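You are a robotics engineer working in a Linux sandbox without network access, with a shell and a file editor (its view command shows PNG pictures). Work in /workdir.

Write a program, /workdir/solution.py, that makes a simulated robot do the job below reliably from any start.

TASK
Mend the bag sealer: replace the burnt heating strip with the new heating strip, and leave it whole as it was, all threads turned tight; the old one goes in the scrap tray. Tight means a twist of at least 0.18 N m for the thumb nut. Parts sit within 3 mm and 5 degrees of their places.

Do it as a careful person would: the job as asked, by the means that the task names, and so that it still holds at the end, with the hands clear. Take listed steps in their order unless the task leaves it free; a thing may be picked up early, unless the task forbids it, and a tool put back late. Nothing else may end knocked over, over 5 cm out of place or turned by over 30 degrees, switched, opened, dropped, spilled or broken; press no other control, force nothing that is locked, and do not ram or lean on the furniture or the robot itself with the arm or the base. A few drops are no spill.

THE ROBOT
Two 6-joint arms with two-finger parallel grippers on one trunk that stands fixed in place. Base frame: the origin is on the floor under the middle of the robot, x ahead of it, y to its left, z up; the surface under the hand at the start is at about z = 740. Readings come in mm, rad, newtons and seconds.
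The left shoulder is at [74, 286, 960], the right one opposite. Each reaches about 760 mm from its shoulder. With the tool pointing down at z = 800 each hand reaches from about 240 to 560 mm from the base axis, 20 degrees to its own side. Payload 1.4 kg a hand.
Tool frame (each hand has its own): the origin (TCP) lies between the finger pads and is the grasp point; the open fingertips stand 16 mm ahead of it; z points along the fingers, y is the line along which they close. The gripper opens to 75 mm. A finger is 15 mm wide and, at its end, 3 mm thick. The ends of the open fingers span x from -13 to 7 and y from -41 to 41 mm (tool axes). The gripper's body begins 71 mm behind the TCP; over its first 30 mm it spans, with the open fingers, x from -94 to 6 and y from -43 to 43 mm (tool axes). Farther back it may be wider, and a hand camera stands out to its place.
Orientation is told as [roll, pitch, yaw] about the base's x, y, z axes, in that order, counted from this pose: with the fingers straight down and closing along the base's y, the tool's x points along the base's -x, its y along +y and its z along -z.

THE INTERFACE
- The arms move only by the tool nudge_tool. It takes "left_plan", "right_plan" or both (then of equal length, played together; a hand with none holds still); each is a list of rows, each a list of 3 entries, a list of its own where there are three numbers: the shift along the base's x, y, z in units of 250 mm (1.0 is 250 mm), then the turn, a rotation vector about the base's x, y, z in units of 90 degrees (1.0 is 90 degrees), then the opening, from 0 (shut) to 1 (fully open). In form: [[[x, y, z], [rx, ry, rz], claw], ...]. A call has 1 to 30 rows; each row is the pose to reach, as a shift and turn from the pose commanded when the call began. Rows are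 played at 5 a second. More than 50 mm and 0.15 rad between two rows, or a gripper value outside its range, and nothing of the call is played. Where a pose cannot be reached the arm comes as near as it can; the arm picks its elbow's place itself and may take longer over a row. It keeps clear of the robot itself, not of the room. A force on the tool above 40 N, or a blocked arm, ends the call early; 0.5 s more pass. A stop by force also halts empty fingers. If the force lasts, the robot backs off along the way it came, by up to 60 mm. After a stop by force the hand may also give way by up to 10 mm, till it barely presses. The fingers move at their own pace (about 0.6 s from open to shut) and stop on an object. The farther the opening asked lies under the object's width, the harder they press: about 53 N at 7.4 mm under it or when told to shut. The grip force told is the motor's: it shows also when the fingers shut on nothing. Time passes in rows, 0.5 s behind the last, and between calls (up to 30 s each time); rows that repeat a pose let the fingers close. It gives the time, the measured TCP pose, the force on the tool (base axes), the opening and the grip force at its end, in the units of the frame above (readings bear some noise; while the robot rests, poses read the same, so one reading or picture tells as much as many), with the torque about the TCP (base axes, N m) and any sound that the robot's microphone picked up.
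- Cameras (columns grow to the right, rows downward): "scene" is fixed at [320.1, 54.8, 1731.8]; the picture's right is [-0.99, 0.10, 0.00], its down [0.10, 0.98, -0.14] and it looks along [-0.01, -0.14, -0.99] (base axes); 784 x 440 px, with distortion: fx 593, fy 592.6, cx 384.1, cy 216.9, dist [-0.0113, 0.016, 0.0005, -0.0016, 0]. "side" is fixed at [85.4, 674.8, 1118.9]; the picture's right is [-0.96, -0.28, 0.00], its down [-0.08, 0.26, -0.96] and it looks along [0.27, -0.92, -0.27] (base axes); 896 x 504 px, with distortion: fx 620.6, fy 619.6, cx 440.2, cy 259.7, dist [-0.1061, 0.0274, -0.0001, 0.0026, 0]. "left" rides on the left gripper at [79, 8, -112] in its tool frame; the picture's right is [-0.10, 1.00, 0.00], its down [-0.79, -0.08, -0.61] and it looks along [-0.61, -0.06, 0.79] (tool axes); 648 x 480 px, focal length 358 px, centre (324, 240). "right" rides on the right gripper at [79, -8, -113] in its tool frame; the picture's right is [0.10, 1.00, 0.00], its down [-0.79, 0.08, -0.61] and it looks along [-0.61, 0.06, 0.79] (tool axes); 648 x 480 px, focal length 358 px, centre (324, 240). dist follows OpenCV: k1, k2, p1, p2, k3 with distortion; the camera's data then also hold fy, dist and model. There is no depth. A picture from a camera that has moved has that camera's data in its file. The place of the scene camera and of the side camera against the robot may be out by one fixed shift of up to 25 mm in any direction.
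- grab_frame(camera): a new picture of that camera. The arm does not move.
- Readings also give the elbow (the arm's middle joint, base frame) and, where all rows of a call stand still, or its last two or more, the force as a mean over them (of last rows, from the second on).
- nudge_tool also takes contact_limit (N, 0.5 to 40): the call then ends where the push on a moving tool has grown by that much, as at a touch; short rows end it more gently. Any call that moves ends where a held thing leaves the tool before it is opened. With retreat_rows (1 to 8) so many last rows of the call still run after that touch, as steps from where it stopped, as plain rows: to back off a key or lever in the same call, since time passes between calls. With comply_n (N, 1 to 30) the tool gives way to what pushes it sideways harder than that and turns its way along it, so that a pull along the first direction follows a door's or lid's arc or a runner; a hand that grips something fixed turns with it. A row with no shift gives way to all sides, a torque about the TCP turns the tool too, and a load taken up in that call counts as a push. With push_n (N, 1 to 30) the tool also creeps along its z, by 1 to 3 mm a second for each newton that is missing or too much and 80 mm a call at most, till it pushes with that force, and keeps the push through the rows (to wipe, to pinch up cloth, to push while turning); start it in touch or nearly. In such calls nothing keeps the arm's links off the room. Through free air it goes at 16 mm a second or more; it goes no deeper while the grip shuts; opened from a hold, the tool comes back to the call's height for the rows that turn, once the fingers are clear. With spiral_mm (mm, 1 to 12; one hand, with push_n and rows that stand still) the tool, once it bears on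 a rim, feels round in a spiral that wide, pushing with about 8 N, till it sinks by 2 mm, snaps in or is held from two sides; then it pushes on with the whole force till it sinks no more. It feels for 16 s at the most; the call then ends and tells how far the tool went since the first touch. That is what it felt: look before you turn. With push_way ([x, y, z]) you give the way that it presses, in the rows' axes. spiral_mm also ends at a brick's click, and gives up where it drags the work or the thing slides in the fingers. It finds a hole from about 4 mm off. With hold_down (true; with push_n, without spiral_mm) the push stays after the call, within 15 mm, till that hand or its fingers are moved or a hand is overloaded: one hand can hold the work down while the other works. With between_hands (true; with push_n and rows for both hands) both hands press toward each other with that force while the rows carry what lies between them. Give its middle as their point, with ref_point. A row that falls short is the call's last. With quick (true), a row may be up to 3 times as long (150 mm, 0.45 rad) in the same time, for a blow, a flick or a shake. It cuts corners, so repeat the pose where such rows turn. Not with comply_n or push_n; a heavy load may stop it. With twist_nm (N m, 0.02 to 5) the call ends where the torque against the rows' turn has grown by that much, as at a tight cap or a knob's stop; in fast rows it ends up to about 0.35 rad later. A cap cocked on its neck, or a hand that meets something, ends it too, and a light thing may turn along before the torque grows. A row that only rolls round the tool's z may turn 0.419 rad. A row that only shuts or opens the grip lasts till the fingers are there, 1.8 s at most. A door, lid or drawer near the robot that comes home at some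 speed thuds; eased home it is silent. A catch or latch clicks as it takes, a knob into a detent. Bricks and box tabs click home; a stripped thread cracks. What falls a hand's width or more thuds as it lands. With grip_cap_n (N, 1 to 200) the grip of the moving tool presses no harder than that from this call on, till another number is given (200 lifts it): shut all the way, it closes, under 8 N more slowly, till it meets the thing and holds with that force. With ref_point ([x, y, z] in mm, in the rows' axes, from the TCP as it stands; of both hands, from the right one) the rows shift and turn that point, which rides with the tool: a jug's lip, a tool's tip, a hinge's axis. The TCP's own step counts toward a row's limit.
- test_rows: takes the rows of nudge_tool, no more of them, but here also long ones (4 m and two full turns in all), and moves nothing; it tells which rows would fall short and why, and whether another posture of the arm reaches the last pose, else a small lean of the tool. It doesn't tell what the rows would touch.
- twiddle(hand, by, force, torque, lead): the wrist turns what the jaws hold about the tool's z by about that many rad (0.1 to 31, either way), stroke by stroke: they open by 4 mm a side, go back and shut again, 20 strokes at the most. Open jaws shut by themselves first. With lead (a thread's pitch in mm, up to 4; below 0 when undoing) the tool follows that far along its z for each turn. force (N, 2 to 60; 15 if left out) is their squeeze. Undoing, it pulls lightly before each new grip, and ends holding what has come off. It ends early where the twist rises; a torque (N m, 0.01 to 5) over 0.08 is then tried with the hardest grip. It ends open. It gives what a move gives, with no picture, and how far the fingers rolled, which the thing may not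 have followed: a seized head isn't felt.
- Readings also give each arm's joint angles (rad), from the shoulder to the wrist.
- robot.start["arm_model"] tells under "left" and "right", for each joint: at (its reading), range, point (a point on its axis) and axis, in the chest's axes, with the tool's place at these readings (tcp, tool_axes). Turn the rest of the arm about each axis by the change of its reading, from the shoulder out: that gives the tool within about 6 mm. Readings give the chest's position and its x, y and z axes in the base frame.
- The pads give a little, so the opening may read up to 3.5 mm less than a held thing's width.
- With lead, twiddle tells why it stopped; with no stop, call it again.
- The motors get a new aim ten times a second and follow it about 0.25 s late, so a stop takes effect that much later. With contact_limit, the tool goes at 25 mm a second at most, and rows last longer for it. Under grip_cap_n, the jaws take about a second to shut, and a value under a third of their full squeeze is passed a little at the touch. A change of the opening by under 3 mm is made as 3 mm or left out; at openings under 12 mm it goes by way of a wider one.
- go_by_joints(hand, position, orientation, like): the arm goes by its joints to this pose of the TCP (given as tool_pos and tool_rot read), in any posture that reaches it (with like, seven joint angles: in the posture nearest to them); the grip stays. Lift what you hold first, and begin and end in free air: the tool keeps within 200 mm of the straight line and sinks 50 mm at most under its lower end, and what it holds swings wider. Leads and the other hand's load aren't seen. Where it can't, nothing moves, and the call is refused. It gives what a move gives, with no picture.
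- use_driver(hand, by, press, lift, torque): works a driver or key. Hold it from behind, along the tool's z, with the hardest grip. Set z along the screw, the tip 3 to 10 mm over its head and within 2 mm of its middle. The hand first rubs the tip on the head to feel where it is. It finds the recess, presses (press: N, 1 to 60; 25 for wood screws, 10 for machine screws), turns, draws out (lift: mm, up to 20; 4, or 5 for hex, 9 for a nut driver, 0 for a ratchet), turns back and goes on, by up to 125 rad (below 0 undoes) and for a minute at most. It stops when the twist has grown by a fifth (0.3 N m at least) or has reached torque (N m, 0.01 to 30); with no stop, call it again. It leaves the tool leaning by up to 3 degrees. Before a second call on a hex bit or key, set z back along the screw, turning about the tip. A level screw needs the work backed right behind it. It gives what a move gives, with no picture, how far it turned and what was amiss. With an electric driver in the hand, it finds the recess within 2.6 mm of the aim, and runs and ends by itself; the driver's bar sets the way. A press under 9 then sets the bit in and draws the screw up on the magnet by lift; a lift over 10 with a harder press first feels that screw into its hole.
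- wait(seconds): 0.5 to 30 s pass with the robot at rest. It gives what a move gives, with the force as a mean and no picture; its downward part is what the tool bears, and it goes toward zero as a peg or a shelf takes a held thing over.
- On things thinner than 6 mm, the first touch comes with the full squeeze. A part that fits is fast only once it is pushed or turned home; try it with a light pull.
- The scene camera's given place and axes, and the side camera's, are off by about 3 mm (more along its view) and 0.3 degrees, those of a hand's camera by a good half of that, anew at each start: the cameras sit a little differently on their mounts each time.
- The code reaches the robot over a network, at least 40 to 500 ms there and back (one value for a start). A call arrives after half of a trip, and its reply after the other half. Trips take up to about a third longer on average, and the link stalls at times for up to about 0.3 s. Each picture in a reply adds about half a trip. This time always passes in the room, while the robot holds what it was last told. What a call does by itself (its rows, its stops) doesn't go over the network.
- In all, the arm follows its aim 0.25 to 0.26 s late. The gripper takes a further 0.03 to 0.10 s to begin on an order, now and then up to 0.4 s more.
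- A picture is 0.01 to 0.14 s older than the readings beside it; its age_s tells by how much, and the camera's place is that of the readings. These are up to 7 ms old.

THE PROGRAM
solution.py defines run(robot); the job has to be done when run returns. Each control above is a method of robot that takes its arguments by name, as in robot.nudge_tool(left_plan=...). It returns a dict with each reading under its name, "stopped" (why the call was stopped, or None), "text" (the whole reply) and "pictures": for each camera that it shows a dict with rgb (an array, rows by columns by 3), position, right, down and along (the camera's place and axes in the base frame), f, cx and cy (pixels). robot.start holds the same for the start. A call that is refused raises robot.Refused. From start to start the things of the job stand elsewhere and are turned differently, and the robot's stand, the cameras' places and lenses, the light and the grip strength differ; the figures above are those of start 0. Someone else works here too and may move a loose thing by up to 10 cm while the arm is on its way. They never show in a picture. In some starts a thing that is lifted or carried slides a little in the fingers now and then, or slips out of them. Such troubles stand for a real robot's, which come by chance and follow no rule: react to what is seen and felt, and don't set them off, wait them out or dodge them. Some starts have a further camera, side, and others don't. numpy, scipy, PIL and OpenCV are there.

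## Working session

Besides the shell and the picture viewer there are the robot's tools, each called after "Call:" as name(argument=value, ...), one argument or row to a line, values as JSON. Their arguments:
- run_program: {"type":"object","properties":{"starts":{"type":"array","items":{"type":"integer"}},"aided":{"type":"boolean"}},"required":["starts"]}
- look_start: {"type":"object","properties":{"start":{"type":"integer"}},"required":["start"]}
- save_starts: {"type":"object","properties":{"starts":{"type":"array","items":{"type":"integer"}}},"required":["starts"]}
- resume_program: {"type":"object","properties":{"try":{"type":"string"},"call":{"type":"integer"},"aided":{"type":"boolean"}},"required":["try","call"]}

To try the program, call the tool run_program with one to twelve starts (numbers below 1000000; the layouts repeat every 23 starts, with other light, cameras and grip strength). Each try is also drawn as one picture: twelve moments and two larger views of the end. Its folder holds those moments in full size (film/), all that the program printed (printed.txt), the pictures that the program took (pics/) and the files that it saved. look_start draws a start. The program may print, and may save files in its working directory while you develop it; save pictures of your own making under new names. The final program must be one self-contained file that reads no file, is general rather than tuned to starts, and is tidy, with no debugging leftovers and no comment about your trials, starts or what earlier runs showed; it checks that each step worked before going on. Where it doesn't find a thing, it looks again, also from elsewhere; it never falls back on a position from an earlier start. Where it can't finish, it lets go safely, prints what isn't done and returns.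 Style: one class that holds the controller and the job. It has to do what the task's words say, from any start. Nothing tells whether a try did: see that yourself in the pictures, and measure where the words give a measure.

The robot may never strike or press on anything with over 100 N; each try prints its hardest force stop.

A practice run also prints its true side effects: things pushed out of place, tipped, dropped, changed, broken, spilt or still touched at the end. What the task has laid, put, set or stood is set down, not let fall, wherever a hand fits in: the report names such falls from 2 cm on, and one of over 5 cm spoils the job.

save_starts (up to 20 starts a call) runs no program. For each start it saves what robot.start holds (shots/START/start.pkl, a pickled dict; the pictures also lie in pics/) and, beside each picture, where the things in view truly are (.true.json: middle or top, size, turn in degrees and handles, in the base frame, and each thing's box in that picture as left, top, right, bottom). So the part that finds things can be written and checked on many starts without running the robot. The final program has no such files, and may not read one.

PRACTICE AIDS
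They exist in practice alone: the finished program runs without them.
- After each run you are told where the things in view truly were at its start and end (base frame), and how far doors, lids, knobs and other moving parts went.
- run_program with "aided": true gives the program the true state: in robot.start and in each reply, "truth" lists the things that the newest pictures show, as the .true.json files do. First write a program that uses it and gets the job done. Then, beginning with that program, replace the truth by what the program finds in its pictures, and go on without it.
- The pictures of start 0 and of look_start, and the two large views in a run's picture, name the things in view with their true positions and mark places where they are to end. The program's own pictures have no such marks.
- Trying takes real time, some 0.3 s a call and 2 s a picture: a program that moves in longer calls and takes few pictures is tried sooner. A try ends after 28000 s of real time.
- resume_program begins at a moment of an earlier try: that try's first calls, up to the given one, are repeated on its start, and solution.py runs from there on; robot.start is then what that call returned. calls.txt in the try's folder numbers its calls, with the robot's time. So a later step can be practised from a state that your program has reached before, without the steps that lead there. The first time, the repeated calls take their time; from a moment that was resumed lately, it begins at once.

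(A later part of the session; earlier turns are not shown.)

```bash
cd /workdir && cat src/c_job.py
```

```text
# ---------------------------------------------------------------- the job

def part(title, pattern, model, half, depth, seat, catch, grips):
    """What is known of a part.

    half: half its length and width; depth: its height; seat: its place on the sealer;
    catch: how high over its seat it is when a stud begins to enter it.
    """
    is_round, radius = half[0] == half[1], max(half[1], depth / 2)
    xs = np.linspace(radius - half[0], half[0] - radius, 1 if radius == half[0] else 12)
    return SimpleNamespace(
        title=title, model=model, pattern=pattern, round=is_round, half=half, depth=depth, seat=frame(seat),
        catch=catch, grips=grips, opening=37 if half[1] > 12 else min(2 * half[1] + 11, 32),
        hole=np.array([0 if is_round else -STUD_X, 0, -depth / 2]),
        balls=np.array([(x, 0, -depth / 2, radius) for x in xs]),
        hull=box((-half[0], half[0]), (-half[1], half[1]), (-depth, 0)))


def bar_grips(depth):
    """Ways to hold a bar, the best first. Only level ones near its hole at -x can set it on the studs."""
    ways = [(lean, 0) for lean in (0, 10, -10, 20, 30)]
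    ways += [(lean, side * tilt) for lean in (0, 20) for tilt in (10, 15, 20, 24, 28) for side in (1, -1)]
    return [hand_pose((x, 0, 2 - depth + 0.12 * abs(tilt)), 0, lean, tilt)
            for x, some in ((35 - STUD_X, ways), (0, ways[:9]), (45, ways[:3])) for lean, tilt in some]


def attitudes(thing, material, colour):
    """The ways in which a part may lie, each described like a part: upright, on its side and on its back."""
    (a, b), c = thing.half, thing.depth / 2
    side, back = ((c, b), drum(0, a, (-c, c))[:, ::-1]), ((a, b), drum(0, a, (-c, c)))
    if not thing.round:
        side, back = ((a, c), box((-a, a), (-c, c), (-b, b))), ((a, b), box((-a, a), (-b, b), (-c, c)))
    ways = [thing]
    for half, corners in (side, back):
        depth = np.ptp(corners[:, 2])
        grips = [hand_pose((0, 0, -depth / 2), 0, lean) @ frame((0, 0, 4)) for lean in (-10, 25, -30, 40, 10)]
        pattern, model = slab(material, *half, 10, thing.pattern.cell), contour_model(corners - depth / 2 * UP, colour)
        ways.append(part(thing.title, pattern, model, half, depth, (0, 0, 0), 0,
                         grips if thing.round else bar_grips(min(depth, 14))))
    return ways


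def hinged(hole, tilt, yaw):
    """The turn of a part about its hole that lifts its far end and swings it sideways."""
    return frame(hole, turn([0, 0, yaw]) @ turn([0, -tilt, 0])) @ frame(-hole)


def sloped(point, yaw, slope):
    """The pose of a part whose x rises at that angle."""
    return flat(point, yaw) @ frame(axes=turn([0, -slope, 0]))


def aligned(pose, other):
    """Of a symmetric part's two equal poses, the one whose x points more like the other's."""
    return pose @ flat((0, 0, 0), np.pi * (pose[:3, 0] @ other[:3, 0] < 0))


def is_tilted(tool):
    return abs(tool[2, 1]) > 7 * DEG


def lead(angle):
    return PITCH * angle / (2 * np.pi)


def nut_grip(lean, tilt=0):
    return hand_pose((-1, 0, 5 * np.sin(lean * DEG) + 0.12 * abs(tilt) - 10.5), 0, lean, tilt)


TURNING_GRIPS = [nut_grip(lean) for lean in (15, 10, 20, 25, 5, 30, 0, 35)]
NUT_GRIPS = TURNING_GRIPS + [nut_grip(42), nut_grip(-15)] + [    # the further ones get a nut out of a corner
    nut_grip(lean, side * tilt) for tilt in (12, 20) for lean in (40, 25, 10) for side in (1, -1)]
PARTS = dict(
    old=part("burnt strip", PATTERNS["old"], old_strip_model, (118, 7), 9, (0, 0, 9), 21, bar_grips(9)),
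    new=part("new strip", PATTERNS["new"], new_strip_model, (118, 7), 9, (0, 0, 9), 21, bar_grips(9)),
    cover=part("strip cover", PATTERNS["cover"], cover_model, (123, 12), 11, (0, 0, 12), 12.5, bar_grips(11)),
    rear=part("rear nut", PATTERNS["nut"], nut_model, (13, 13), 14, (-STUD_X, 0, 26), 9.5, NUT_GRIPS),
    front=part("front nut", PATTERNS["nut"], nut_model, (13, 13), 14, (STUD_X, 0, 26), 9.5, NUT_GRIPS))
ATTITUDES = {name: attitudes(PARTS[name], *looks) for name, looks in dict(
    old=("burnt", DARK), new=("cream", CREAM), cover=("steel", ANY), rear=("dark", DARK), front=("dark", DARK)).items()}
NUTS = ("front", "rear")
HOME = {"left": hand_pose((230, 400, 975), 0.4), "right": hand_pose((235, -340, 975), 0)}
HOVER, OVER_STUDS = 28.0, 42.0
BACK = frame((0, 0, -50))    # a tool pose drawn back from what it holds
SINK = 12.0                  # how far a hole is sent down over the top of its stud
TIGHT = 0.33                 # N m; well over the twist asked, since friction blurs the reading
WORK_AREA = (375, -50), (245, 590)    # its middle, and half its depth and width
TRAYS = ("spares", "scrap")
TRAY_WALLS = ([((-160, y - 2, -4), (160, y + 2, 12)) for y in (-53, 53)]
              + [((x - 2, -55, -4), (x + 2, 55, 12)) for x in (-158, 158)])
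SCRAP_SPOTS = ((0, 0, 0), (0, 20, 0), (0, -20, 0), (0, 0, 10), (0, 0, -10),    # x, y and degrees in the tray
               (20, 20, 0), (20, -20, 0), (-20, 20, 0), (-20, -20, 0))


class Setback(Exception):
    """A step went wrong and can be tried again."""


TROUBLES = Setback, ValueError, cv2.error    # the last two come of a picture that gives nothing to work on


class Mender:
    """The controller and the job."""

    def __init__(self, robot):
        self.robot, self.state = robot, robot.start
        self.opening = dict(left=75.0, right=75.0)
        self.sent = {hand: self.reading(hand) for hand in SIDE}    # the reading that the last command stands for
        self.camera = {hand: inv(self.reading(hand)) @ make_view(robot.start["pictures"][hand]).pose for hand in SIDE}
        self.mount = {hand: np.zeros(3) for hand in SIDE}    # how far each hand's camera sits from its given place
        self.correction = np.eye(4)                          # from the scene camera's given place to its true one
        self.anchor = None                                   # the sealer's pose when that was last worked out
        # Each arm's joint offsets, then the sealer's x, y and yaw, with their covariance.
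        self.belief = np.zeros(15)
        self.doubt = np.diag(np.r_[np.tile([1.2, 1.5, 1.8, 2.5, 1.5, 3.0], 2) * DEG, 0, 0, 0] ** 2)
        self.parts = dict(PARTS)                             # each part in its present attitude
        self.lying = {}                                      # poses of the trays and of the loose parts
        self.fitted = {"old": 0.0, "cover": 0.0, "rear": 0.0, "front": 0.0}    # each one's height over its seat
        self.tight = set()                                   # the nuts that have been put back and tightened
        self.held = None
        self.stray = None                                    # a part that has slipped and lies where it fell
        self.buried = False                                  # whether the burnt strip may lie under the loose cover
        self.last = {}                                       # where each loose part was last seen or held
        self.searched = []                                   # where a close look didn't find the fallen part
        self.reserved = {}                                   # spots kept free for bars that are still on the sealer
        self.overviews = []
        self.surveyed = False
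        self.tries = 0                                       # how often the present step has gone wrong

    # ------------------------------------------------------------ where the hands and the things are

    def reading(self, hand):
        axes = Rotation.from_euler("xyz", self.state[f"{hand}_tool_rot"]).as_matrix() @ DOWN
        return frame(self.state[f"{hand}_tool_pos"], axes)

    def bent(self, hand, reading, belief=None):
        first = 0 if hand == "left" else 6
        return bend(hand, reading, (self.belief if belief is None else belief)[first:first + 6])

    def tool(self, hand):
        reading = self.reading(hand)
        return self.bent(hand, reading) @ reading

    def aim(self, hand):
        return self.bent(hand, self.sent[hand]) @ self.sent[hand]

    def as_read(self, hand, pose):
        return inv(self.bent(hand, inv(self.bent(hand, pose)) @ pose)) @ pose

    def sealer(self, belief=None):
        x, y, yaw = (self.belief if belief is None else belief)[12:]
        return flat((x, y, TABLE + RAIL), yaw)

    def place_of(self, name):
        if name in self.fitted:
            return raised(self.sealer() @ self.parts[name].seat, self.fitted[name])
        return self.lying[name]

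    def sealer_blocks(self):
        sealer = self.sealer()
        return [(sealer, (-188, -43, -RAIL), (132, 43, -2)), (sealer, (-110, 0, -65), (60, 54, -25)),
                (sealer, (-194, -32, 0), (-152, 32, 50)),
                (sealer @ frame((-172, 0, 37), turn([0, 40 * DEG, 0])), (-340, -26, -24), (0, 26, 26))]

    def blocks(self, but=(), studs=False):
        """What stands in the way, the table first, apart from the parts named."""
        parts = [name for name in [*self.fitted, *self.lying] if name in PARTS and name not in but]
        return ([(np.eye(4), (0, -900, 0), (1000, 900, TABLE - 2))] + self.sealer_blocks()
                + [(self.place_of(name), self.parts[name].hull[0], self.parts[name].hull[-1]) for name in parts]
                + [(self.lying[tray], low, high) for tray in TRAYS if tray in self.lying for low, high in TRAY_WALLS]
                + [(self.sealer(), (x - 3, -3, 0), (x + 3, 3, STUD_TOP)) for x in (-STUD_X, STUD_X) if studs])

    def room(self, hand, pose, opening, blocks, held=None):
        """How far the arm, and a part that it holds, keep from the things at a pose; below 0 where it can't get."""
        ease = linkage(hand, pose)[2]
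        if ease < -25:
            return ease
        reading = self.as_read(hand, pose)
        ease = min(linkage(hand, reading)[2], gap(arm_balls(hand, reading, opening)[:-5], BODY))
        room = ease if ease < 0 else gap(arm_balls(hand, pose, opening), blocks)
        if held:
            balls = np.vstack([self.parts[held.name].balls + (shift, 0, 0, 0) for shift in held.shifts])
            balls[:, :3] = at(pose @ held.pose, balls[:, :3])
            room = min(room, gap(balls, blocks + BODY) + 4)
        return room

    def held_by(self, hand):
        return self.held if self.held and self.held.hand == hand else None

    # ------------------------------------------------------------ moving

    def play(self, hand, poses, openings=None, touching=False, **options):
        """Take a hand through poses, five a second. Returns why the robot stopped, if it did.

        What the hand falls short in free air is made up for from the next move on: wholly after a
        long move, where it is sag, and in part after a short one, where it is mostly friction.
        """
        openings = np.broadcast_to(self.opening[hand] if openings is None else openings, len(poses))
        self.opening[hand] = float(openings[-1])
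        for first in range(0, len(poses), 22):
            sent, aims = self.sent[hand], [self.as_read(hand, pose) for pose in poses[first:first + 22]]
            steps = [step_to(sent, aim) for aim in aims]
            rows = [[(step[:3] / 250).tolist(), (step[3:] / (90 * DEG)).tolist(), float(opening) / 75]
                    for step, opening in zip(steps, openings[first:])]
            try:
                self.state = self.robot.nudge_tool(**{f"{hand}_plan": rows}, **options)
            except self.robot.Refused as refusal:
                raise Setback(f"the {hand} arm refused a move: {refusal}") from refusal
            share = np.r_[np.full(3, min(1, 0.4 + np.linalg.norm(steps[-1][:3]) / 120)), 1, 1, 1]
            share = 1 if self.state["stopped"] else 0 if touching else share
            self.sent[hand] = stepped(aims[-1], share * step_to(aims[-1], self.reading(hand)))
            if self.state["stopped"] or np.linalg.norm(step_to(aims[-1], self.reading(hand))[:3]) > 25:
                break
        self.check_grip()
        return self.state["stopped"]

    def check_grip(self):
        if self.held and self.state[f"{self.held.hand}_grip_width"] < 2 * self.parts[self.held.name].half[1] - 6.5:
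            self.last[self.held.name] = self.tool(self.held.hand) @ self.held.pose
            self.stray, self.held = self.held.name, None
            self.lying.pop(self.stray, None)
            raise Setback(f"the {self.parts[self.stray].title} slipped out of the fingers")

    def go(self, hand, pose, opening=None, step=35.0, **options):
        return self.play(hand, between(self.aim(hand), pose, step) + [pose], opening, **options)

    def off(self, hand, pose):
        """From the fingertips to where they would be at a pose."""
        return at(pose, TIP) - at(self.tool(hand), TIP)

    def settle(self, hand, pose, within, opening=None, step=12.0):
        for _ in range(4):
            self.go(hand, pose, opening, step)
            if np.linalg.norm(self.off(hand, pose)[:2]) < within:
                break

    def set_fingers(self, hand, opening):
        self.play(hand, [self.aim(hand)] * 3, opening, True)

    def rise(self, hand, height, step):
        """Raise a hand from where it is; close to the robot's body, also away from that."""
        tool = self.tool(hand)
        self.go(hand, frame((0.5 * height * (tool[0, 3] < 205), 0, height)) @ tool, step=step)

    def aloft(self, hand, pose):
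        """The pose lifted over the sealer, and drawn in as far as the arm needs for that."""
        pose = raised(pose, max(0, TABLE + RAIL + 70 - at(pose, TIP)[2]))
        inward = np.array([60, 300 * SIDE[hand], pose[2, 3]]) - pose[:3, 3]
        ways = [frame(inward * k / np.linalg.norm(inward)) @ pose for k in range(0, 120, 10)]
        return next((way for way in ways if linkage(hand, self.as_read(hand, way))[2] > 0), pose)

    def route(self, hand, start, goal, opening, held):
        """The shortest way through free air that has room, else the roomiest one, as poses; or None."""
        blocks = self.blocks([held.name] if held else [], True)
        room = partial(self.room, hand, opening=opening, blocks=blocks, held=held)

        def wanted(pose):
            """The hand strays by a centimetre on its way, but hardly when it goes straight up or down."""
            return min(22, *(there + 0.6 * np.linalg.norm(step_to(end, pose) * (1, 1, 0, 60, 60, 60))
                             for end, there in ends))

        side, ends = SIDE[hand], [(end, room(end) - 2) for end in (start, goal)]
        least, up, over = min(0, ends[0][1]), self.aloft(hand, start), self.aloft(hand, goal)
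        inward = flat((60, 300 * side, 0), -0.4 * side) @ frame((-60, -300 * side, 0))
        hubs = [hand_pose((x, y, 930), yaw)
                for x, y in ((310, 150 * side), (300, 300 * side), (330, 0), self.belief[12:14])
                for yaw in (-0.5 * side, yaw_of(goal) + np.pi, yaw_of(start) + np.pi)]
        hubs += [inward @ up, inward @ over]
        best = (-np.inf, None)
        for stops in [[goal], [up, goal], [over, goal], [up, over, goal]] + [[up, hub, over, goal] for hub in hubs]:
< truncated lines 273-929 >
...[1:], list(self.free_spots(name, self.lying[name]))
        for take in self.takes(name, thing.grips):
            lean = np.arcsin(take.grip[0, 2])
            angle = -75 * DEG * np.sign(lean) if thing.round else 55 * DEG * np.sign(facing @ take.pose[:3, 0])
            if not -36 < (lean + angle) / DEG < 46:
                continue
            height = thing.half[0] * np.sin(abs(angle)) + thing.depth / 2 * (np.cos(angle) - 2)
            for spot, yaw in product(spots[::len(spots) // 60 + 1], np.arange(0, 360, 45) * DEG):
                pose = sloped(spot[:3, 3] + height * UP, yaw, angle) @ frame(thing.depth / 2 * UP)
                if (self.room(take.hand, pose @ take.grip, thing.opening, blocks) > 18
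                        and self.can_carry(name, take, pose)):
                    return SimpleNamespace(take=take, pose=pose, spot=spot)
        return None

    def way_to_pass(self, name):
        """A way to take a toppled bar, and the poses in which the hands hold it together from two of its sides."""
        thing, blocks = self.parts[name], self.blocks([name], True)
        roll = (90 if thing.depth == PARTS[name].depth else 45) * DEG
        for take, z, x, yaw, lean in product(self.takes(name, thing.grips[:5]),
                                             (900, 950, 1000), (350, 300, 400), (0, 15, -15), (15, 0, 30)):
            sides = {hand: flat((x, 0, z), yaw * DEG) @ frame(axes=turn([-roll * SIDE[hand], 0, 0])) for hand in SIDE}
            pose = sides[OTHER[take.hand]] @ frame(PARTS[name].depth / 2 * UP)
            tools = {take.hand: sides[take.hand] @ frame(thing.depth / 2 * UP) @ take.grip,
                     OTHER[take.hand]: pose @ hand_pose((60, 0, -PARTS[name].depth - 2), 0, lean)}
            left, right = (arm_balls(hand, tools[hand], 50) for hand in SIDE)
            if ((np.linalg.norm(left[:, None, :3] - right[:, :3], axis=-1) - left[:, 3:] - right[:, 3]).min() > 20
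                    and all(min(linkage(hand, tool)[2], self.room(hand, tool, 50, blocks)) > 20
                            for hand in SIDE for tool in (tools[hand], tools[hand] @ BACK))):
                return SimpleNamespace(take=take, pose=pose, tools=tools)
        return None

    def pass_over(self, way):
        """Give the held bar to the other hand, which takes it by the face that may be its top."""
        name, giver, taker = self.held.name, self.held.hand, OTHER[self.held.hand]
        self.travel(giver, way.tools[giver])
        self.settle(giver, way.tools[giver], 3)
        self.travel(taker, way.tools[taker] @ BACK, 50, alone=False)
        self.settle(taker, way.tools[taker], 3)
        taken = self.shut_on(PARTS[name], taker)
        if taken:
            self.parts[name] = PARTS[name]
            self.hold(name, taker, way.pose)
            self.stray = name
        free = giver if taken else taker
        self.set_fingers(free, 50)
        self.go(free, way.tools[free] @ BACK, step=12.0)
        if not taken:
            raise Setback(f"the {taker} hand missed the {PARTS[name].title}")

    def recover(self):
        """Move the fallen part to a free spot, and turn it over on the way if it has toppled."""
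        name = self.stray
        facing = self.examine(name)
        way = not self.is_fit(name) and (self.way_to_roll(name, facing) if name in NUTS else self.way_to_pass(name))
        if not way:
            level_holds = [SimpleNamespace(hand=hand, grip=self.parts[name].grips[0]) for hand in SIDE]
            return self.park(name, self.ways_to_goal(name) if self.is_fit(name) else level_holds)
        self.grasp(name, way.take.hand, self.approach(name, way.take))
        self.lift()
        if name in NUTS:
            self.put(way.pose)
            self.lying[name] = way.spot
        else:
            self.pass_over(way)
            self.set_aside()

    # ------------------------------------------------------------ nuts

    def swing(self, plan, point, yaw, opening, pace=0.22, **options):
        """Set the fingers, then turn the hand about a nut's axis to a yaw, by so many radians a row."""
        middle = (plan.low + plan.high) / 2
        now = middle + wrap(yaw_of(self.aim(plan.hand) @ inv(plan.grip)) - middle)
        yaws = np.linspace(now, yaw, int(abs(yaw - now) / pace) + 2)[1:]
        poses = [self.aim(plan.hand)] + [flat(point, each) @ plan.grip for each in [*yaws, yaw]]
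        stopped = self.play(plan.hand, poses, opening, opening < 26, quick=pace > 0.14, **options)
        if opening < 26 and self.state[f"{plan.hand}_grip_width"] < 21:
            raise Setback("the fingers missed the nut")
        return stopped

    def comes_off(self, name, hand, pose):
        """Pull lightly at the gripped nut at that pose, and tell whether it has left its stud; it is then held."""
        before, aim = self.tool(hand), self.aim(hand)
        for pull, rise in ((10, 2.5), (18, 9)):
            self.go(hand, raised(aim, pull), step=2.5, touching=True)
            if -self.off(hand, before)[2] < rise:
                self.go(hand, aim, step=4.0, touching=True)
                return False
        self.hold(name, hand, self.tool(hand) @ inv(before) @ pose)
        del self.fitted[name]
        return True

    def unscrew(self, name):
        """Turn a nut off its stud and put it on the table."""
        plan = self.plan_turning(name)
        hand, thing = plan.hand, self.parts[name]
        self.reserve_spots()
        _, spot = self.way_to_park(name, [plan])
        point = self.approach(name, plan)[:3, 3]
        if self.fitted[name] == THREAD:    # it has fallen back, and jams unless the thread takes it first
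            self.swing(plan, point, plan.high, thing.opening)
            self.swing(plan, point, plan.low, 17)
            self.fitted[name] -= lead(plan.high - plan.low)
        for _ in range(60):
            self.swing(plan, point, plan.low, thing.opening)
            rise = min(lead(plan.high - plan.low), THREAD - self.fitted[name])
            self.fitted[name] += rise
            point = point + rise * UP
            self.swing(plan, point, plan.high, 17)
            if self.fitted[name] > THREAD - 0.4 and self.comes_off(name, hand, flat(point, plan.high)):
                self.go(hand, raised(plan.pose @ plan.grip, HOVER + THREAD))
                return self.put(spot)
        raise Setback(f"the {thing.title} doesn't come off")

    def start_nut(self, name, plan):
        """Set the held nut on its stud and give it a first turn. Returns the middle of its seat."""
        self.travel(plan.hand, raised(plan.pose, HOVER) @ inv(self.held.pose))
        goal = self.onto_stud(self.sight(plan.pose), 0)
        seat = goal[:3, 3] - self.held_off(goal)[0] * (1, 1, 0)
        self.swing(SimpleNamespace(**{**vars(plan), "grip": inv(self.held.pose)}), seat - 2 * UP, plan.low, 0, 0.09)
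        self.held, self.fitted[name] = None, THREAD
        return seat

    def moment(self, hand):
        return self.state[f"{hand}_moment"][2]

    def takes_twist(self, plan, point, twist):
        """Turn the nut on in small steps, and tell whether the reading of its twist comes up to that much."""
        self.swing(plan, point, plan.high, self.parts["front"].opening)
        for yaw in np.arange(plan.high, plan.low, -4 * DEG)[1:16]:
            self.swing(plan, point, yaw, 17)
            if self.moment(plan.hand) > twist:
                return True
        return False

    def screw_on(self, name):
        """Put a nut back and turn it tight."""
        plan, thing = self.plan_turning(name), self.parts[name]
        if name in self.fitted:
            seat = self.approach(name, plan)[:3, 3] - self.fitted[name] * UP
        else:
            self.fetch(name, [plan])
            seat = self.start_nut(name, plan)
        idle, twist = [], TIGHT
        for stroke in range(80):
            self.swing(plan, seat + self.fitted[name] * UP, plan.high, thing.opening)
            self.fitted[name] = max(0.0, self.fitted[name] - lead(plan.high - plan.low))
            point = seat + self.fitted[name] * UP
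            stopped = self.swing(plan, point - (0 if stroke else 5) * UP, plan.low, 17, twist_nm=0.2)
            if stroke == 1 and self.comes_off(name, plan.hand, flat(point, plan.low)):
                raise Setback(f"the thread doesn't take the {thing.title}")
            friction = max(0.0, np.median(idle)) if len(idle) > 2 else 0.05
            if not stopped and self.moment(plan.hand) < friction + 0.2:
                idle.append(self.moment(plan.hand))
            elif self.takes_twist(plan, point, friction + twist):
                self.let_go(plan.hand, thing.opening)
                self.tight.add(name)
                return
            elif not self.fitted[name]:
                twist = max(0.24, twist - 0.04)
        raise Setback(f"the {thing.title} doesn't get tight")

    # ------------------------------------------------------------ onto the studs

    def sight(self, goal):
        """Look at the held part and the sealer together. Returns the goal on the sealer as the hand has it."""
        thing, view = self.parts[self.held.name], self.look(self.held.hand)
        if not self.see_held(view):
            self.held.shifts = [0] if thing.round else [-80, 30]    # it needs room for wherever it may have slid
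            raise Setback(f"the {thing.title} sits askew in the fingers")
        seat = self.see_sealer(view) @ thing.seat
        yaw = yaw_of(goal) + (0 if thing.round else wrap(2 * (yaw_of(seat) - yaw_of(goal))) / 2)
        return level(seat @ flat((0, 0, 0), yaw - yaw_of(seat)), thing.hole)

    def held_off(self, goal):
        """From the held part to a goal: the shift of its near hole, and the turn."""
        pose, hole = self.tool(self.held.hand) @ self.held.pose, self.parts[self.held.name].hole
        return at(goal, hole) - at(pose, hole), wrap(yaw_of(goal) - yaw_of(pose))

    def over(self, goal, height, tilt=0.0, yaw=0.0):
        """The held part's pose with its near hole that high over a goal, and its far end lifted and turned."""
        return raised(goal, height) @ hinged(self.parts[self.held.name].hole, tilt, yaw)

    def carry(self, poses, **options):
        """Take the held part through poses."""
        hand, poses = self.held.hand, [pose @ inv(self.held.pose) for pose in poses]
        return self.play(hand, between(self.aim(hand), poses[0], 3.0) + poses[1:] + poses[-1:], **options)

    def onto_stud(self, goal, tilt):
        """Bring the held part's near hole down over its stud. Returns the goal, seen anew.

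        The aim is corrected on the way down, as the joints' friction then stays the same. A part that
        bears on the stud sticks there, so after a miss it is lifted and aimed a little aside.
        """
        thing = self.parts[self.held.name]
        look = (lambda pose: pose) if thing.round else self.sight
        for attempt in range(18):
            aside = frame(0.75 * np.sqrt(max(0, attempt - 1)) * turn([0, 0, 2.4 * attempt])[:, 0])
            for height in (13, 9, 6, 3)[bool(attempt):]:
                self.carry([aside @ self.over(goal, thing.catch + height, tilt)])
                goal = look(goal) if height == 9 else goal
            if np.linalg.norm(self.held_off(aside @ goal)[0][:2]) < 1.3 or attempt % 3 == 2:
                self.carry([aside @ self.over(goal, thing.catch - 7, tilt)], touching=True)
                if -self.held_off(goal)[0][2] < thing.catch - 1:
                    self.carry([self.over(goal, thing.catch - SINK, tilt)], touching=True)
                    goal = look(goal)
                    off = self.held_off(goal)[0]
                    if -off[2] < thing.catch - (2.5 if thing.round else 5.5) and np.linalg.norm(off[:2]) < 4:
                        return goal
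            self.carry([self.over(goal, thing.catch + 18, tilt)], touching=True)
            goal = self.sight(goal) if thing.round else goal
        raise Setback(f"the {thing.title} doesn't go onto its stud")

    def onto_studs(self, goal):
        """Set the held bar on the studs: the near hole first, then, once it is in line, the far one.

        Returns the goal, seen anew.
        """
        tilt, height, trim = 5 * DEG, self.parts[self.held.name].catch - SINK, 0.0
        goal = self.onto_stud(self.sight(goal), tilt)
        for _ in range(6):
            astray = self.held_off(goal)[1]
            if abs(astray) < 0.2 * DEG:
                break
            trim += 0.8 * astray
            self.carry([self.over(goal, height, tilt, trim)], touching=True)
            goal = self.sight(goal)
        lowering = [self.over(goal, height, each, trim) for each in np.linspace(tilt, 0.5 * DEG, 6)]
        feeling = [self.over(goal, height, (0.5 - 2.5 * k) * DEG, (2 - k) * DEG * np.sin(3 * np.pi * k))
                   for k in np.linspace(0, 1, 19)[1:]]
        self.carry(lowering + feeling, touching=True)
        self.carry([self.over(goal, -3, -0.5 * DEG)], touching=True)
        return self.sight(goal)

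    def is_seated(self, seat, pose):
        """Whether both holes of a bar at that pose are down on the studs."""
        holes = box((-STUD_X, STUD_X), (0,), (0,))
        off = at(inv(seat) @ pose, holes) - holes
        return abs(off[:, :2]).max() < 4 and off[:, 2].max() < 5

    def check_seat(self, name, pose):
        """From its far end, see that a bar lies flat at that pose, in doubt from a second side too."""
        thing = self.parts[name]
        for swing in (0, 30):
            view = self.look_at("front" if pose[:3, 0] @ self.sealer()[:3, 0] > 0 else "rear", swing=swing)
            seat = aligned(self.see_sealer(view) @ thing.seat, pose)
            guesses = [seat @ hinged(thing.hole, tilt, 0) for tilt in (0, thing.catch / 2 / STUD_X)]
            found = max((locate(view, thing.model, guess, (1, 1, 1, 0.5, 2, 3), thing.hole, 2, 4) for guess in guesses),
                        key=lambda found: found.share)
            if found.share > 0.55 and self.is_seated(seat, found.pose):
                return
            if found.share > 0.8:
                break
        del self.fitted[name]
        self.lying[name], self.stray = found.pose, name
        raise Setback(f"the {thing.title} isn't down on both studs")

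    def install(self, name):
        """Put a bar onto the studs."""
        end = self.fetch(name, self.ways_to_goal(name))
        for _ in range(3):
            self.travel(end.hand, raised(end.pose, OVER_STUDS) @ inv(self.held.pose))
            goal = self.onto_studs(end.pose)
            if self.is_seated(goal, self.tool(end.hand) @ self.held.pose):
                self.fitted[name] = 0.0
                self.let_go(end.hand, self.parts[name].opening)
                return self.check_seat(name, goal)
            self.rise(end.hand, OVER_STUDS, 4.0)
        raise Setback(f"the {self.parts[name].title} doesn't go down on both studs")
```

```bash
cd /workdir && sed -n 270,600p src/c_job.py
```

```text
        hubs += [inward @ up, inward @ over]
        best = (-np.inf, None)
        for stops in [[goal], [up, goal], [over, goal], [up, over, goal]] + [[up, hub, over, goal] for hub in hubs]:
            rooms = np.array([(room(pose), wanted(pose)) for leg in zip([start] + stops, stops)
                              for pose in between(*leg, 15)])
            spare = (rooms[:, 0] - rooms[:, 1]).min()
            if rooms[:, 0].min() > least and spare > best[0] + 1:
                best = spare, stops
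            if best[0] >= 0:
                break
        stops = best[1]
        if best[0] < -8 and ends[1][1] > least - 2:
            targets = random_poses(hand, 200, self.tries)
            stops = detour(start, goal, lambda pose: room(pose) > max(least, wanted(pose) - 8), targets) or stops
        return stops and [pose for leg in zip([start] + stops, stops) for pose in between(*leg) + [leg[1]]]

    def travel(self, hand, goal, opening=None, alone=True):
        """Take a hand to a pose through free air; alone, once the other one is out of the way."""
        other = OTHER[hand]
        if alone and np.linalg.norm(self.off(other, HOME[other])) > 30:
            self.travel(other, HOME[other], alone=False)
        if opening and opening < self.opening[hand] - 10:
            self.set_fingers(hand, opening)
        held = self.held_by(hand)
        width = 2 * self.parts[held.name].half[1] if held else opening or self.opening[hand]
        poses = self.route(hand, self.aim(hand), goal, width, held)
        if not poses:
            raise Setback(f"no free way for the {hand} hand")
        if self.play(hand, poses, opening) or np.linalg.norm(self.off(hand, goal)) > 20:
            raise Setback(f"the {hand} arm was stopped on its way")

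    def lower(self, hand, pose):
        """Go down to a pose, pressing with a few newtons at most. Returns how far above it the hand came to rest."""
        extra = 0
        for _ in range(3):
            self.go(hand, raised(pose, -extra), step=4.0, touching=True, contact_limit=15)
            above = -self.off(hand, pose)[2]
            if above < 1.8 or extra >= 8:
                break
            extra = min(8, extra + above)
        return above

    # ------------------------------------------------------------ seeing

    def look(self, hand):
        view = make_view(self.robot.grab_frame(camera=hand)["pictures"][hand])
        view.hand, view.reading = hand, view.pose @ inv(self.camera[hand])
        self.aim_view(view)
        view.blind |= shade(view, [at(view.tool, hull) for hull in finger_hulls(self.state[f"{hand}_grip_width"])], 3)
        view.blind |= behind_stand(view.pose[:3, 3], rays_of(view))
        return view

    def aim_view(self, view):
        view.tool = self.bent(view.hand, view.reading) @ view.reading
        view.pose = view.tool @ frame(self.mount[view.hand]) @ self.camera[view.hand]

    def find_mount(self, hand):
        """Measure how the hand's camera sits, by where it sees the open fingertips."""
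        view = make_view(self.robot.grab_frame(camera=hand)["pictures"][hand])
        view.pose = self.camera[hand]
        model = finger_model(self.state[f"{hand}_grip_width"])
        found = locate(view, model, np.eye(4), (2, 2, 2, 0.01, 0.01, 0.01), span=4)
        if found.share > 0.3:
            self.mount[hand] = -found.pose[:3, 3]

    def sealer_edges(self):
        bar = next((name for name in ("cover", "new", "old") if name in self.fitted), None)
        return sealer_model(bar, {end: 26 + self.fitted[name] if name in self.fitted else None
                                  for end, name in ((-1, "rear"), (1, "front"))}, "old" in self.fitted)

    def see_sealer(self, view, span=8):
        """Find the sealer in a hand's view and learn the arm's offsets from it. Returns its pose in that view."""
        guess, hand = self.sealer(), view.hand
        about = np.array([np.clip(at(inv(guess), view.tool[:3, 3])[0], -STUD_X, STUD_X), 0, 0])
        few_edges = "cover" in self.fitted and "old" not in self.fitted
        spread = (15, 15, 0.5, 0.2, 0.2, 4) if few_edges else (15, 15, 6, 3, 3, 4)
        found = locate(view, self.sealer_edges(), guess, spread, about, span, min(span // 5, 8))
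        if found.share < 0.6:
            if span < 30:
                return self.see_sealer(view, 32)
            raise Setback("the sealer isn't where it was")
        as_read = inv(self.bent(hand, view.reading)) @ found.pose

        def miss(belief):
            seen = self.bent(hand, view.reading, belief) @ as_read
            return twist(frame(-about) @ inv(self.sealer(belief)) @ seen @ frame(about))

        now = miss(self.belief)
        slopes = np.column_stack([(miss(self.belief + 1e-5 * e) - now) / 1e-5 for e in np.eye(15)])
        noise = found.doubt + np.diag(np.r_[0.6, 0.6, 0.8, np.full(3, 0.25 * DEG)] ** 2)
        self.doubt += np.diag(np.r_[np.full(12, 0.03 * DEG), 0.2, 0.2, 0.05 * DEG] ** 2)
        if now @ np.linalg.solve(slopes @ self.doubt @ slopes.T + noise, now) > 30:
            self.doubt[12:, 12:] += np.diag([20, 20, 5 * DEG]) ** 2
        gain = self.doubt @ slopes.T @ np.linalg.inv(slopes @ self.doubt @ slopes.T + noise)
        self.belief -= gain @ now
        self.doubt -= gain @ slopes @ self.doubt
        self.aim_view(view)
        return self.bent(hand, view.reading) @ as_read

    def match_part(self, view, name, guess, span):
        """Fit a part that lies near the guess, by the end that is under the hand.

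        A fallen one may lie aslant. The bare outline of a toppled one tells little of its
        distance, so it is kept at the height and slope of the guess.
        """
        thing = self.parts[name]
        about = (min(0, 28 - thing.half[0]), 0, 0)
        spin, swing = (0.01, 0) if thing.round else (5, span // 4) if about[0] else (90, 3 * span)
        slack = (8, 10, 5) if name == self.stray else (2.5, 0.6, 0.6)
        found = locate(view, thing.model, guess, (15, 15, *slack, spin), about, span, swing)
        if thing is not PARTS[name]:
            pose, eye = guess @ flat((0, 0, 0), yaw_of(found.pose) - yaw_of(guess)), view.pose[:3, 3]
            ray, offset = at(found.pose, about) - eye, at(pose, about) - eye
            found.pose = frame(ray * offset[2] / ray[2] - offset) @ pose
        return found

    def see_part(self, view, name, guess):
        for span in (8, 30):
            found = self.match_part(view, name, guess, span)
            if found.share > 0.6:
                return found.pose
        raise Setback(f"the {self.parts[name].title} isn't where it was")

    def see_held(self, view):
        """Measure how the part sits in the fingers, and hide it from what else is sought in the view.

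        It is taken to sit about as it was grasped, unless a pose further from that fits clearly better.
        Tells whether it was found.
        """
        held, thing = self.held, self.parts[self.held.name]
        guess, about = view.tool @ held.grasped, at(inv(held.grasped), TIP)
        priors = ([(1.5, 0.6, 1, 1, 1.5, 0.01), (6, 0.8, 5, 2, 15, 0.01)] if thing.round else
                  [(3, 0.5, 1.5, 1.5, 1.2, 0.3), (15, 0.6, 4, 2, 10, 0.6)])
        found, slid = (locate(view, thing.model, guess, spread, about, 2 * spread[0]) for spread in priors)
        if slid.share > max(found.share + 0.1, 0.55):
            found, held.grasped = slid, inv(view.tool) @ slid.pose
        if found.share > 0.45:
            held.pose = inv(view.tool) @ found.pose
        view.blind |= shade(view, [at(view.tool @ held.pose, drum(0, 13, (-14, 0)) if thing.round else thing.hull)])
        return found.share > 0.45

    def look_at(self, end, height=45, swing=0, inward=0):
        """A view of the sealer's front or rear end, by the hand on that side."""
        hand, nut = "left" if end == "front" else "right", at(self.sealer(), self.parts[end].seat[:3, 3])
        yaw = np.arctan2(nut[1] - 300 * SIDE[hand], nut[0] - 60)
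        for back in range(inward, 200, 10):
            way = hand_pose(nut + height * UP - back * turn([0, 0, yaw])[:, 0], yaw - swing * DEG * SIDE[hand], 15)
            if self.room(hand, way, 75, self.blocks()) > 15:
                self.travel(hand, way, 75)
                return self.look(hand)
        raise Setback(f"the sealer's {end} end is out of reach")

    def go_home(self):
        """Take the hands out of the way; one that holds a bar is turned till that has room."""
        for hand, home in HOME.items():
            if np.linalg.norm(self.off(hand, home)) > 30:
                ways = [stepped(home, np.r_[0, 0, 0, yaw * UP]) for yaw in (0, 0.6, -0.6, 1.2, -1.2)]
                room = partial(self.room, hand, opening=30, blocks=self.sealer_blocks(), held=self.held_by(hand))
                self.travel(hand, max(ways, key=lambda way: min(room(way), 25)) if self.held_by(hand) else home,
                            alone=False)

    def look_down(self):
        """The scene camera's view, with the arms and what they hold marked as hidden."""
        view = make_view(self.robot.grab_frame(camera="scene")["pictures"]["scene"])
        view.pose = self.correction @ view.pose
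        for hand in SIDE:
            balls = arm_balls(hand, self.tool(hand), 75)
            view.blind |= shade(view, [ball[:3] + box(*[(-ball[3], ball[3])] * 3) for ball in balls])
        if self.held:
            view.blind |= shade(view, [at(self.tool(self.held.hand) @ self.held.pose, self.parts[self.held.name].hull)])
        return view

    def other_views(self, moving):
        """Further views of the table: the scene camera's again and, if they may move, the hands' from above it."""
        yield self.look_down()
        for hand in SIDE if moving else ():
            for x, y in ((270, 420), (290, 250), (290, 80), (430, 250), (430, 80), (400, -80)):
                station = hand_pose((x, y * SIDE[hand], 930), np.arctan2((y - 300) * SIDE[hand], x - 60), 20)
                if self.room(hand, station, 75, self.blocks()) > 25:
                    self.travel(hand, station, 75)
                    yield self.look(hand)

    def spot_sealer(self, view):
        """The sealer's pose in a view of the table, or None."""
        yaws = np.arange(0, 360, 4) * DEG
        for place in search(view, PATTERNS["sealer"], TABLE + RAIL, (450, -100), (200, 280), yaws):
            found = locate(view, self.sealer_edges(), place, (10, 10, 12, 0.3, 0.3, 3), span=10, swing=3)
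            if found.share > 0.4:
                return found.pose
        return None

    def spot_tray(self, view, name):
        """A tray's pose in a view of the table, or None."""
        places = search(view, PATTERNS[name], TABLE + 12, (370, 0), (230, 420), np.arange(0, 180, 2) * DEG)
        return raised(places[0], -8) if places else None

    def tray_moved(self, name):
        """Whether a tray's colour shows beside the place where it was."""
        tray = self.lying[name]
        places, maps, seen = top_view(self.look_down(), TABLE + 10, tray[:2, 3], 300, 5)
        beyond = (abs(at(inv(tray), places)[..., :2]) - (160, 55)).max(-1)
        return (maps[PATTERNS[name].zones[0][0]] * seen)[(beyond > 12) & (beyond < 110)].sum() * 5 ** 2 > 1000

    def floor_at(self, point):
        """The height of what a loose part lies on there."""
        trays = [self.lying[name] for name in TRAYS if name in self.lying]
        return TABLE + 4 * any(np.all(abs(at(inv(tray), point)[:2]) < (160, 55)) for tray in trays)

    def rest(self, name, pose):
        """How a loose part comes to lie at about that pose, on whatever is under it."""
        thing = self.parts[name]
        xs = np.linspace(-1, 1, 61) * (1 if thing.round else thing.half[0])
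        points = at(pose, np.outer(xs, (1, 0, 0)))
        tops = np.full(len(xs), self.floor_at(pose[:3, 3]))
        for block, low, high in self.blocks([name]):
            local = at(inv(block), points)[:, :2]
            under = np.all((local > low[:2]) & (local < high[:2]), axis=1) & (block[2, 2] > 0.99)
            tops[under] = np.maximum(tops[under], block[2, 3] + high[2])
        slope = 0 if thing.round else min(np.linspace(-0.6, 0.6, 121), key=lambda slope: (tops - slope * xs).max())
        foot = *pose[:2, 3], (tops - slope * xs).max()
        return sloped(foot, yaw_of(pose), np.arctan(slope)) @ frame(thing.depth * UP)

    def spot_part(self, view, name):
        """What may be a loose part in a view of the table; of like ones, that nearest to where it was scores best.

        One that has fallen may also lean on the sealer or lie on it, and needn't be upright.
        """
        fallen, attitude = name == self.stray, self.parts[name]
        others = [at(self.place_of(other), thing.hull) for other, thing in self.parts.items()
                  if other in self.lying or other in self.fitted and thing.round] + self.searched * fallen
        body = [at(pose, box(*zip(low, high))) for pose, low, high in self.sealer_blocks()]
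        matches = []
        for thing, height in product(ATTITUDES[name], (2, RAIL / 2, RAIL + 5)) if fallen else [(attitude, 2)]:
            self.parts[name] = thing
            hidden = shade(view, others + body[0 if height == 2 else 2:], 0)
            open_view = SimpleNamespace(**{**vars(view), "blind": view.blind | hidden})
            for place in search(open_view, thing.pattern, TABLE + height + thing.depth, *WORK_AREA,
                                [0] if thing.round else np.arange(0, 180, max(2, 200 // thing.half[0])) * DEG):
                guess = self.rest(name, place)
                if abs(guess[2, 3] - place[2, 3]) < 25:
                    found = locate(open_view, thing.model, guess, (5, 5, 0.5, 0.1, 0.1, 2),
                                   span=6, swing=0 if thing.round else 2)
                    share = found.share * min(1, 2.5 * found.visible)
                    distance = np.linalg.norm((found.pose - self.last.get(name, found.pose))[:2, 3])
                    if share > (0.6 if thing.round else 0.35):
                        matches.append(SimpleNamespace(
                            thing=thing, pose=found.pose, sure=share > 0.55 and (fallen or distance < 140),
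                            score=share + 0.3 * (thing is PARTS[name]) - 0.12 * np.log(10 + distance)))
        self.parts[name] = attitude
        return matches

    def find_part(self, name):
        """Find a loose part. A weak match, or one far from where it lay, counts only once all views are tried."""
        if name in self.lying:
            self.last[name] = self.lying.pop(name)
        matches = []
        for view in chain(self.overviews, self.other_views(True)):
            matches += self.spot_part(view, name)
            if any(match.sure for match in matches):
                break
        if not matches:
            self.searched = []
            raise Setback(f"the {self.parts[name].title} isn't to be seen")
        best = max(matches, key=lambda match: (match.sure, match.score))
        self.parts[name], self.lying[name] = best.thing, aligned(best.pose, self.last.get(name, best.pose))

    def find_tray(self, name):
        self.lying[name] = self.seek(f"{name} tray", lambda view: self.spot_tray(view, name))

    def seek(self, title, spot, moving=True):
        """A thing's pose, from the first view in which that function spots it."""
        for view in chain(self.overviews, self.other_views(moving)):
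            pose = spot(view)
            if pose is not None:
                return pose
        raise Setback(f"the {title} isn't to be seen")

    def look_over(self):
        """With both hands out of the way, take each camera's view of the table. Returns the sealer's pose there."""
        self.go_home()
        self.overviews = [self.look_down()] + [self.look(hand) for hand in SIDE]
        return self.seek("sealer", self.spot_sealer, False)

    def sealer_moved(self, seen):
        """Whether a pose seen from above differs from the one last worked out; if so, it is taken over."""
        ends = box((-STUD_X, STUD_X), (0,), (0,))
        moved = self.anchor is None or abs(at(seen, ends) - at(self.anchor, ends))[:, :2].max() > 6
        if moved:
            self.belief[12:] = *seen[:2, 3], yaw_of(seen)
            self.doubt[12:, 12:] += np.diag([25, 25, DEG]) ** 2
        return moved

    def find_sealer(self):
        """Find the sealer, and by it the scene camera's place.

        At first, and after it has moved, close looks at both its ends tell how the arms are off.
        """
        seen = self.look_over()
        if self.sealer_moved(seen):
            for end in NUTS:
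                self.see_sealer(self.look_at(end, 70, 15 * (self.tries % 3), 30 + 10 * (self.tries % 4)), 60)
                self.see_sealer(self.look_at(end, 45, 35 - 10 * (self.tries % 4)), 32)
            seen = self.look_over()
        self.anchor = self.sealer()
        change = self.anchor @ inv(level(seen, (0, 0, 0)))
        self.correction, self.overviews[0].pose = change @ self.correction, change @ self.overviews[0].pose

    def find_things(self):
        """Find the sealer, the trays and the loose parts anew."""
        self.find_sealer()
        for name in TRAYS:
            self.find_tray(name)
        for name in sorted(PARTS.keys() - self.fitted.keys(), key=lambda name: (name == self.stray, name)):
            if not (name == "old" and self.buried):
                self.find_part(name)
        if self.stray in NUTS:    # it may have fallen back onto its stud
            seat = self.sealer() @ self.parts[self.stray].seat
            if np.linalg.norm((self.lying[self.stray] - seat)[:3, 3]) < 9:
                del self.lying[self.stray]
                self.fitted[self.stray], self.stray = THREAD, None

    def survey(self):
        """Find the things, and learn how the cameras and the arms are off."""
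        for hand in SIDE:
            self.play(hand, between(self.tool(hand), HOME[hand]) + [HOME[hand]], 75)
            self.find_mount(hand)
        self.find_things()
        self.surveyed = True

    # ------------------------------------------------------------ planning
```

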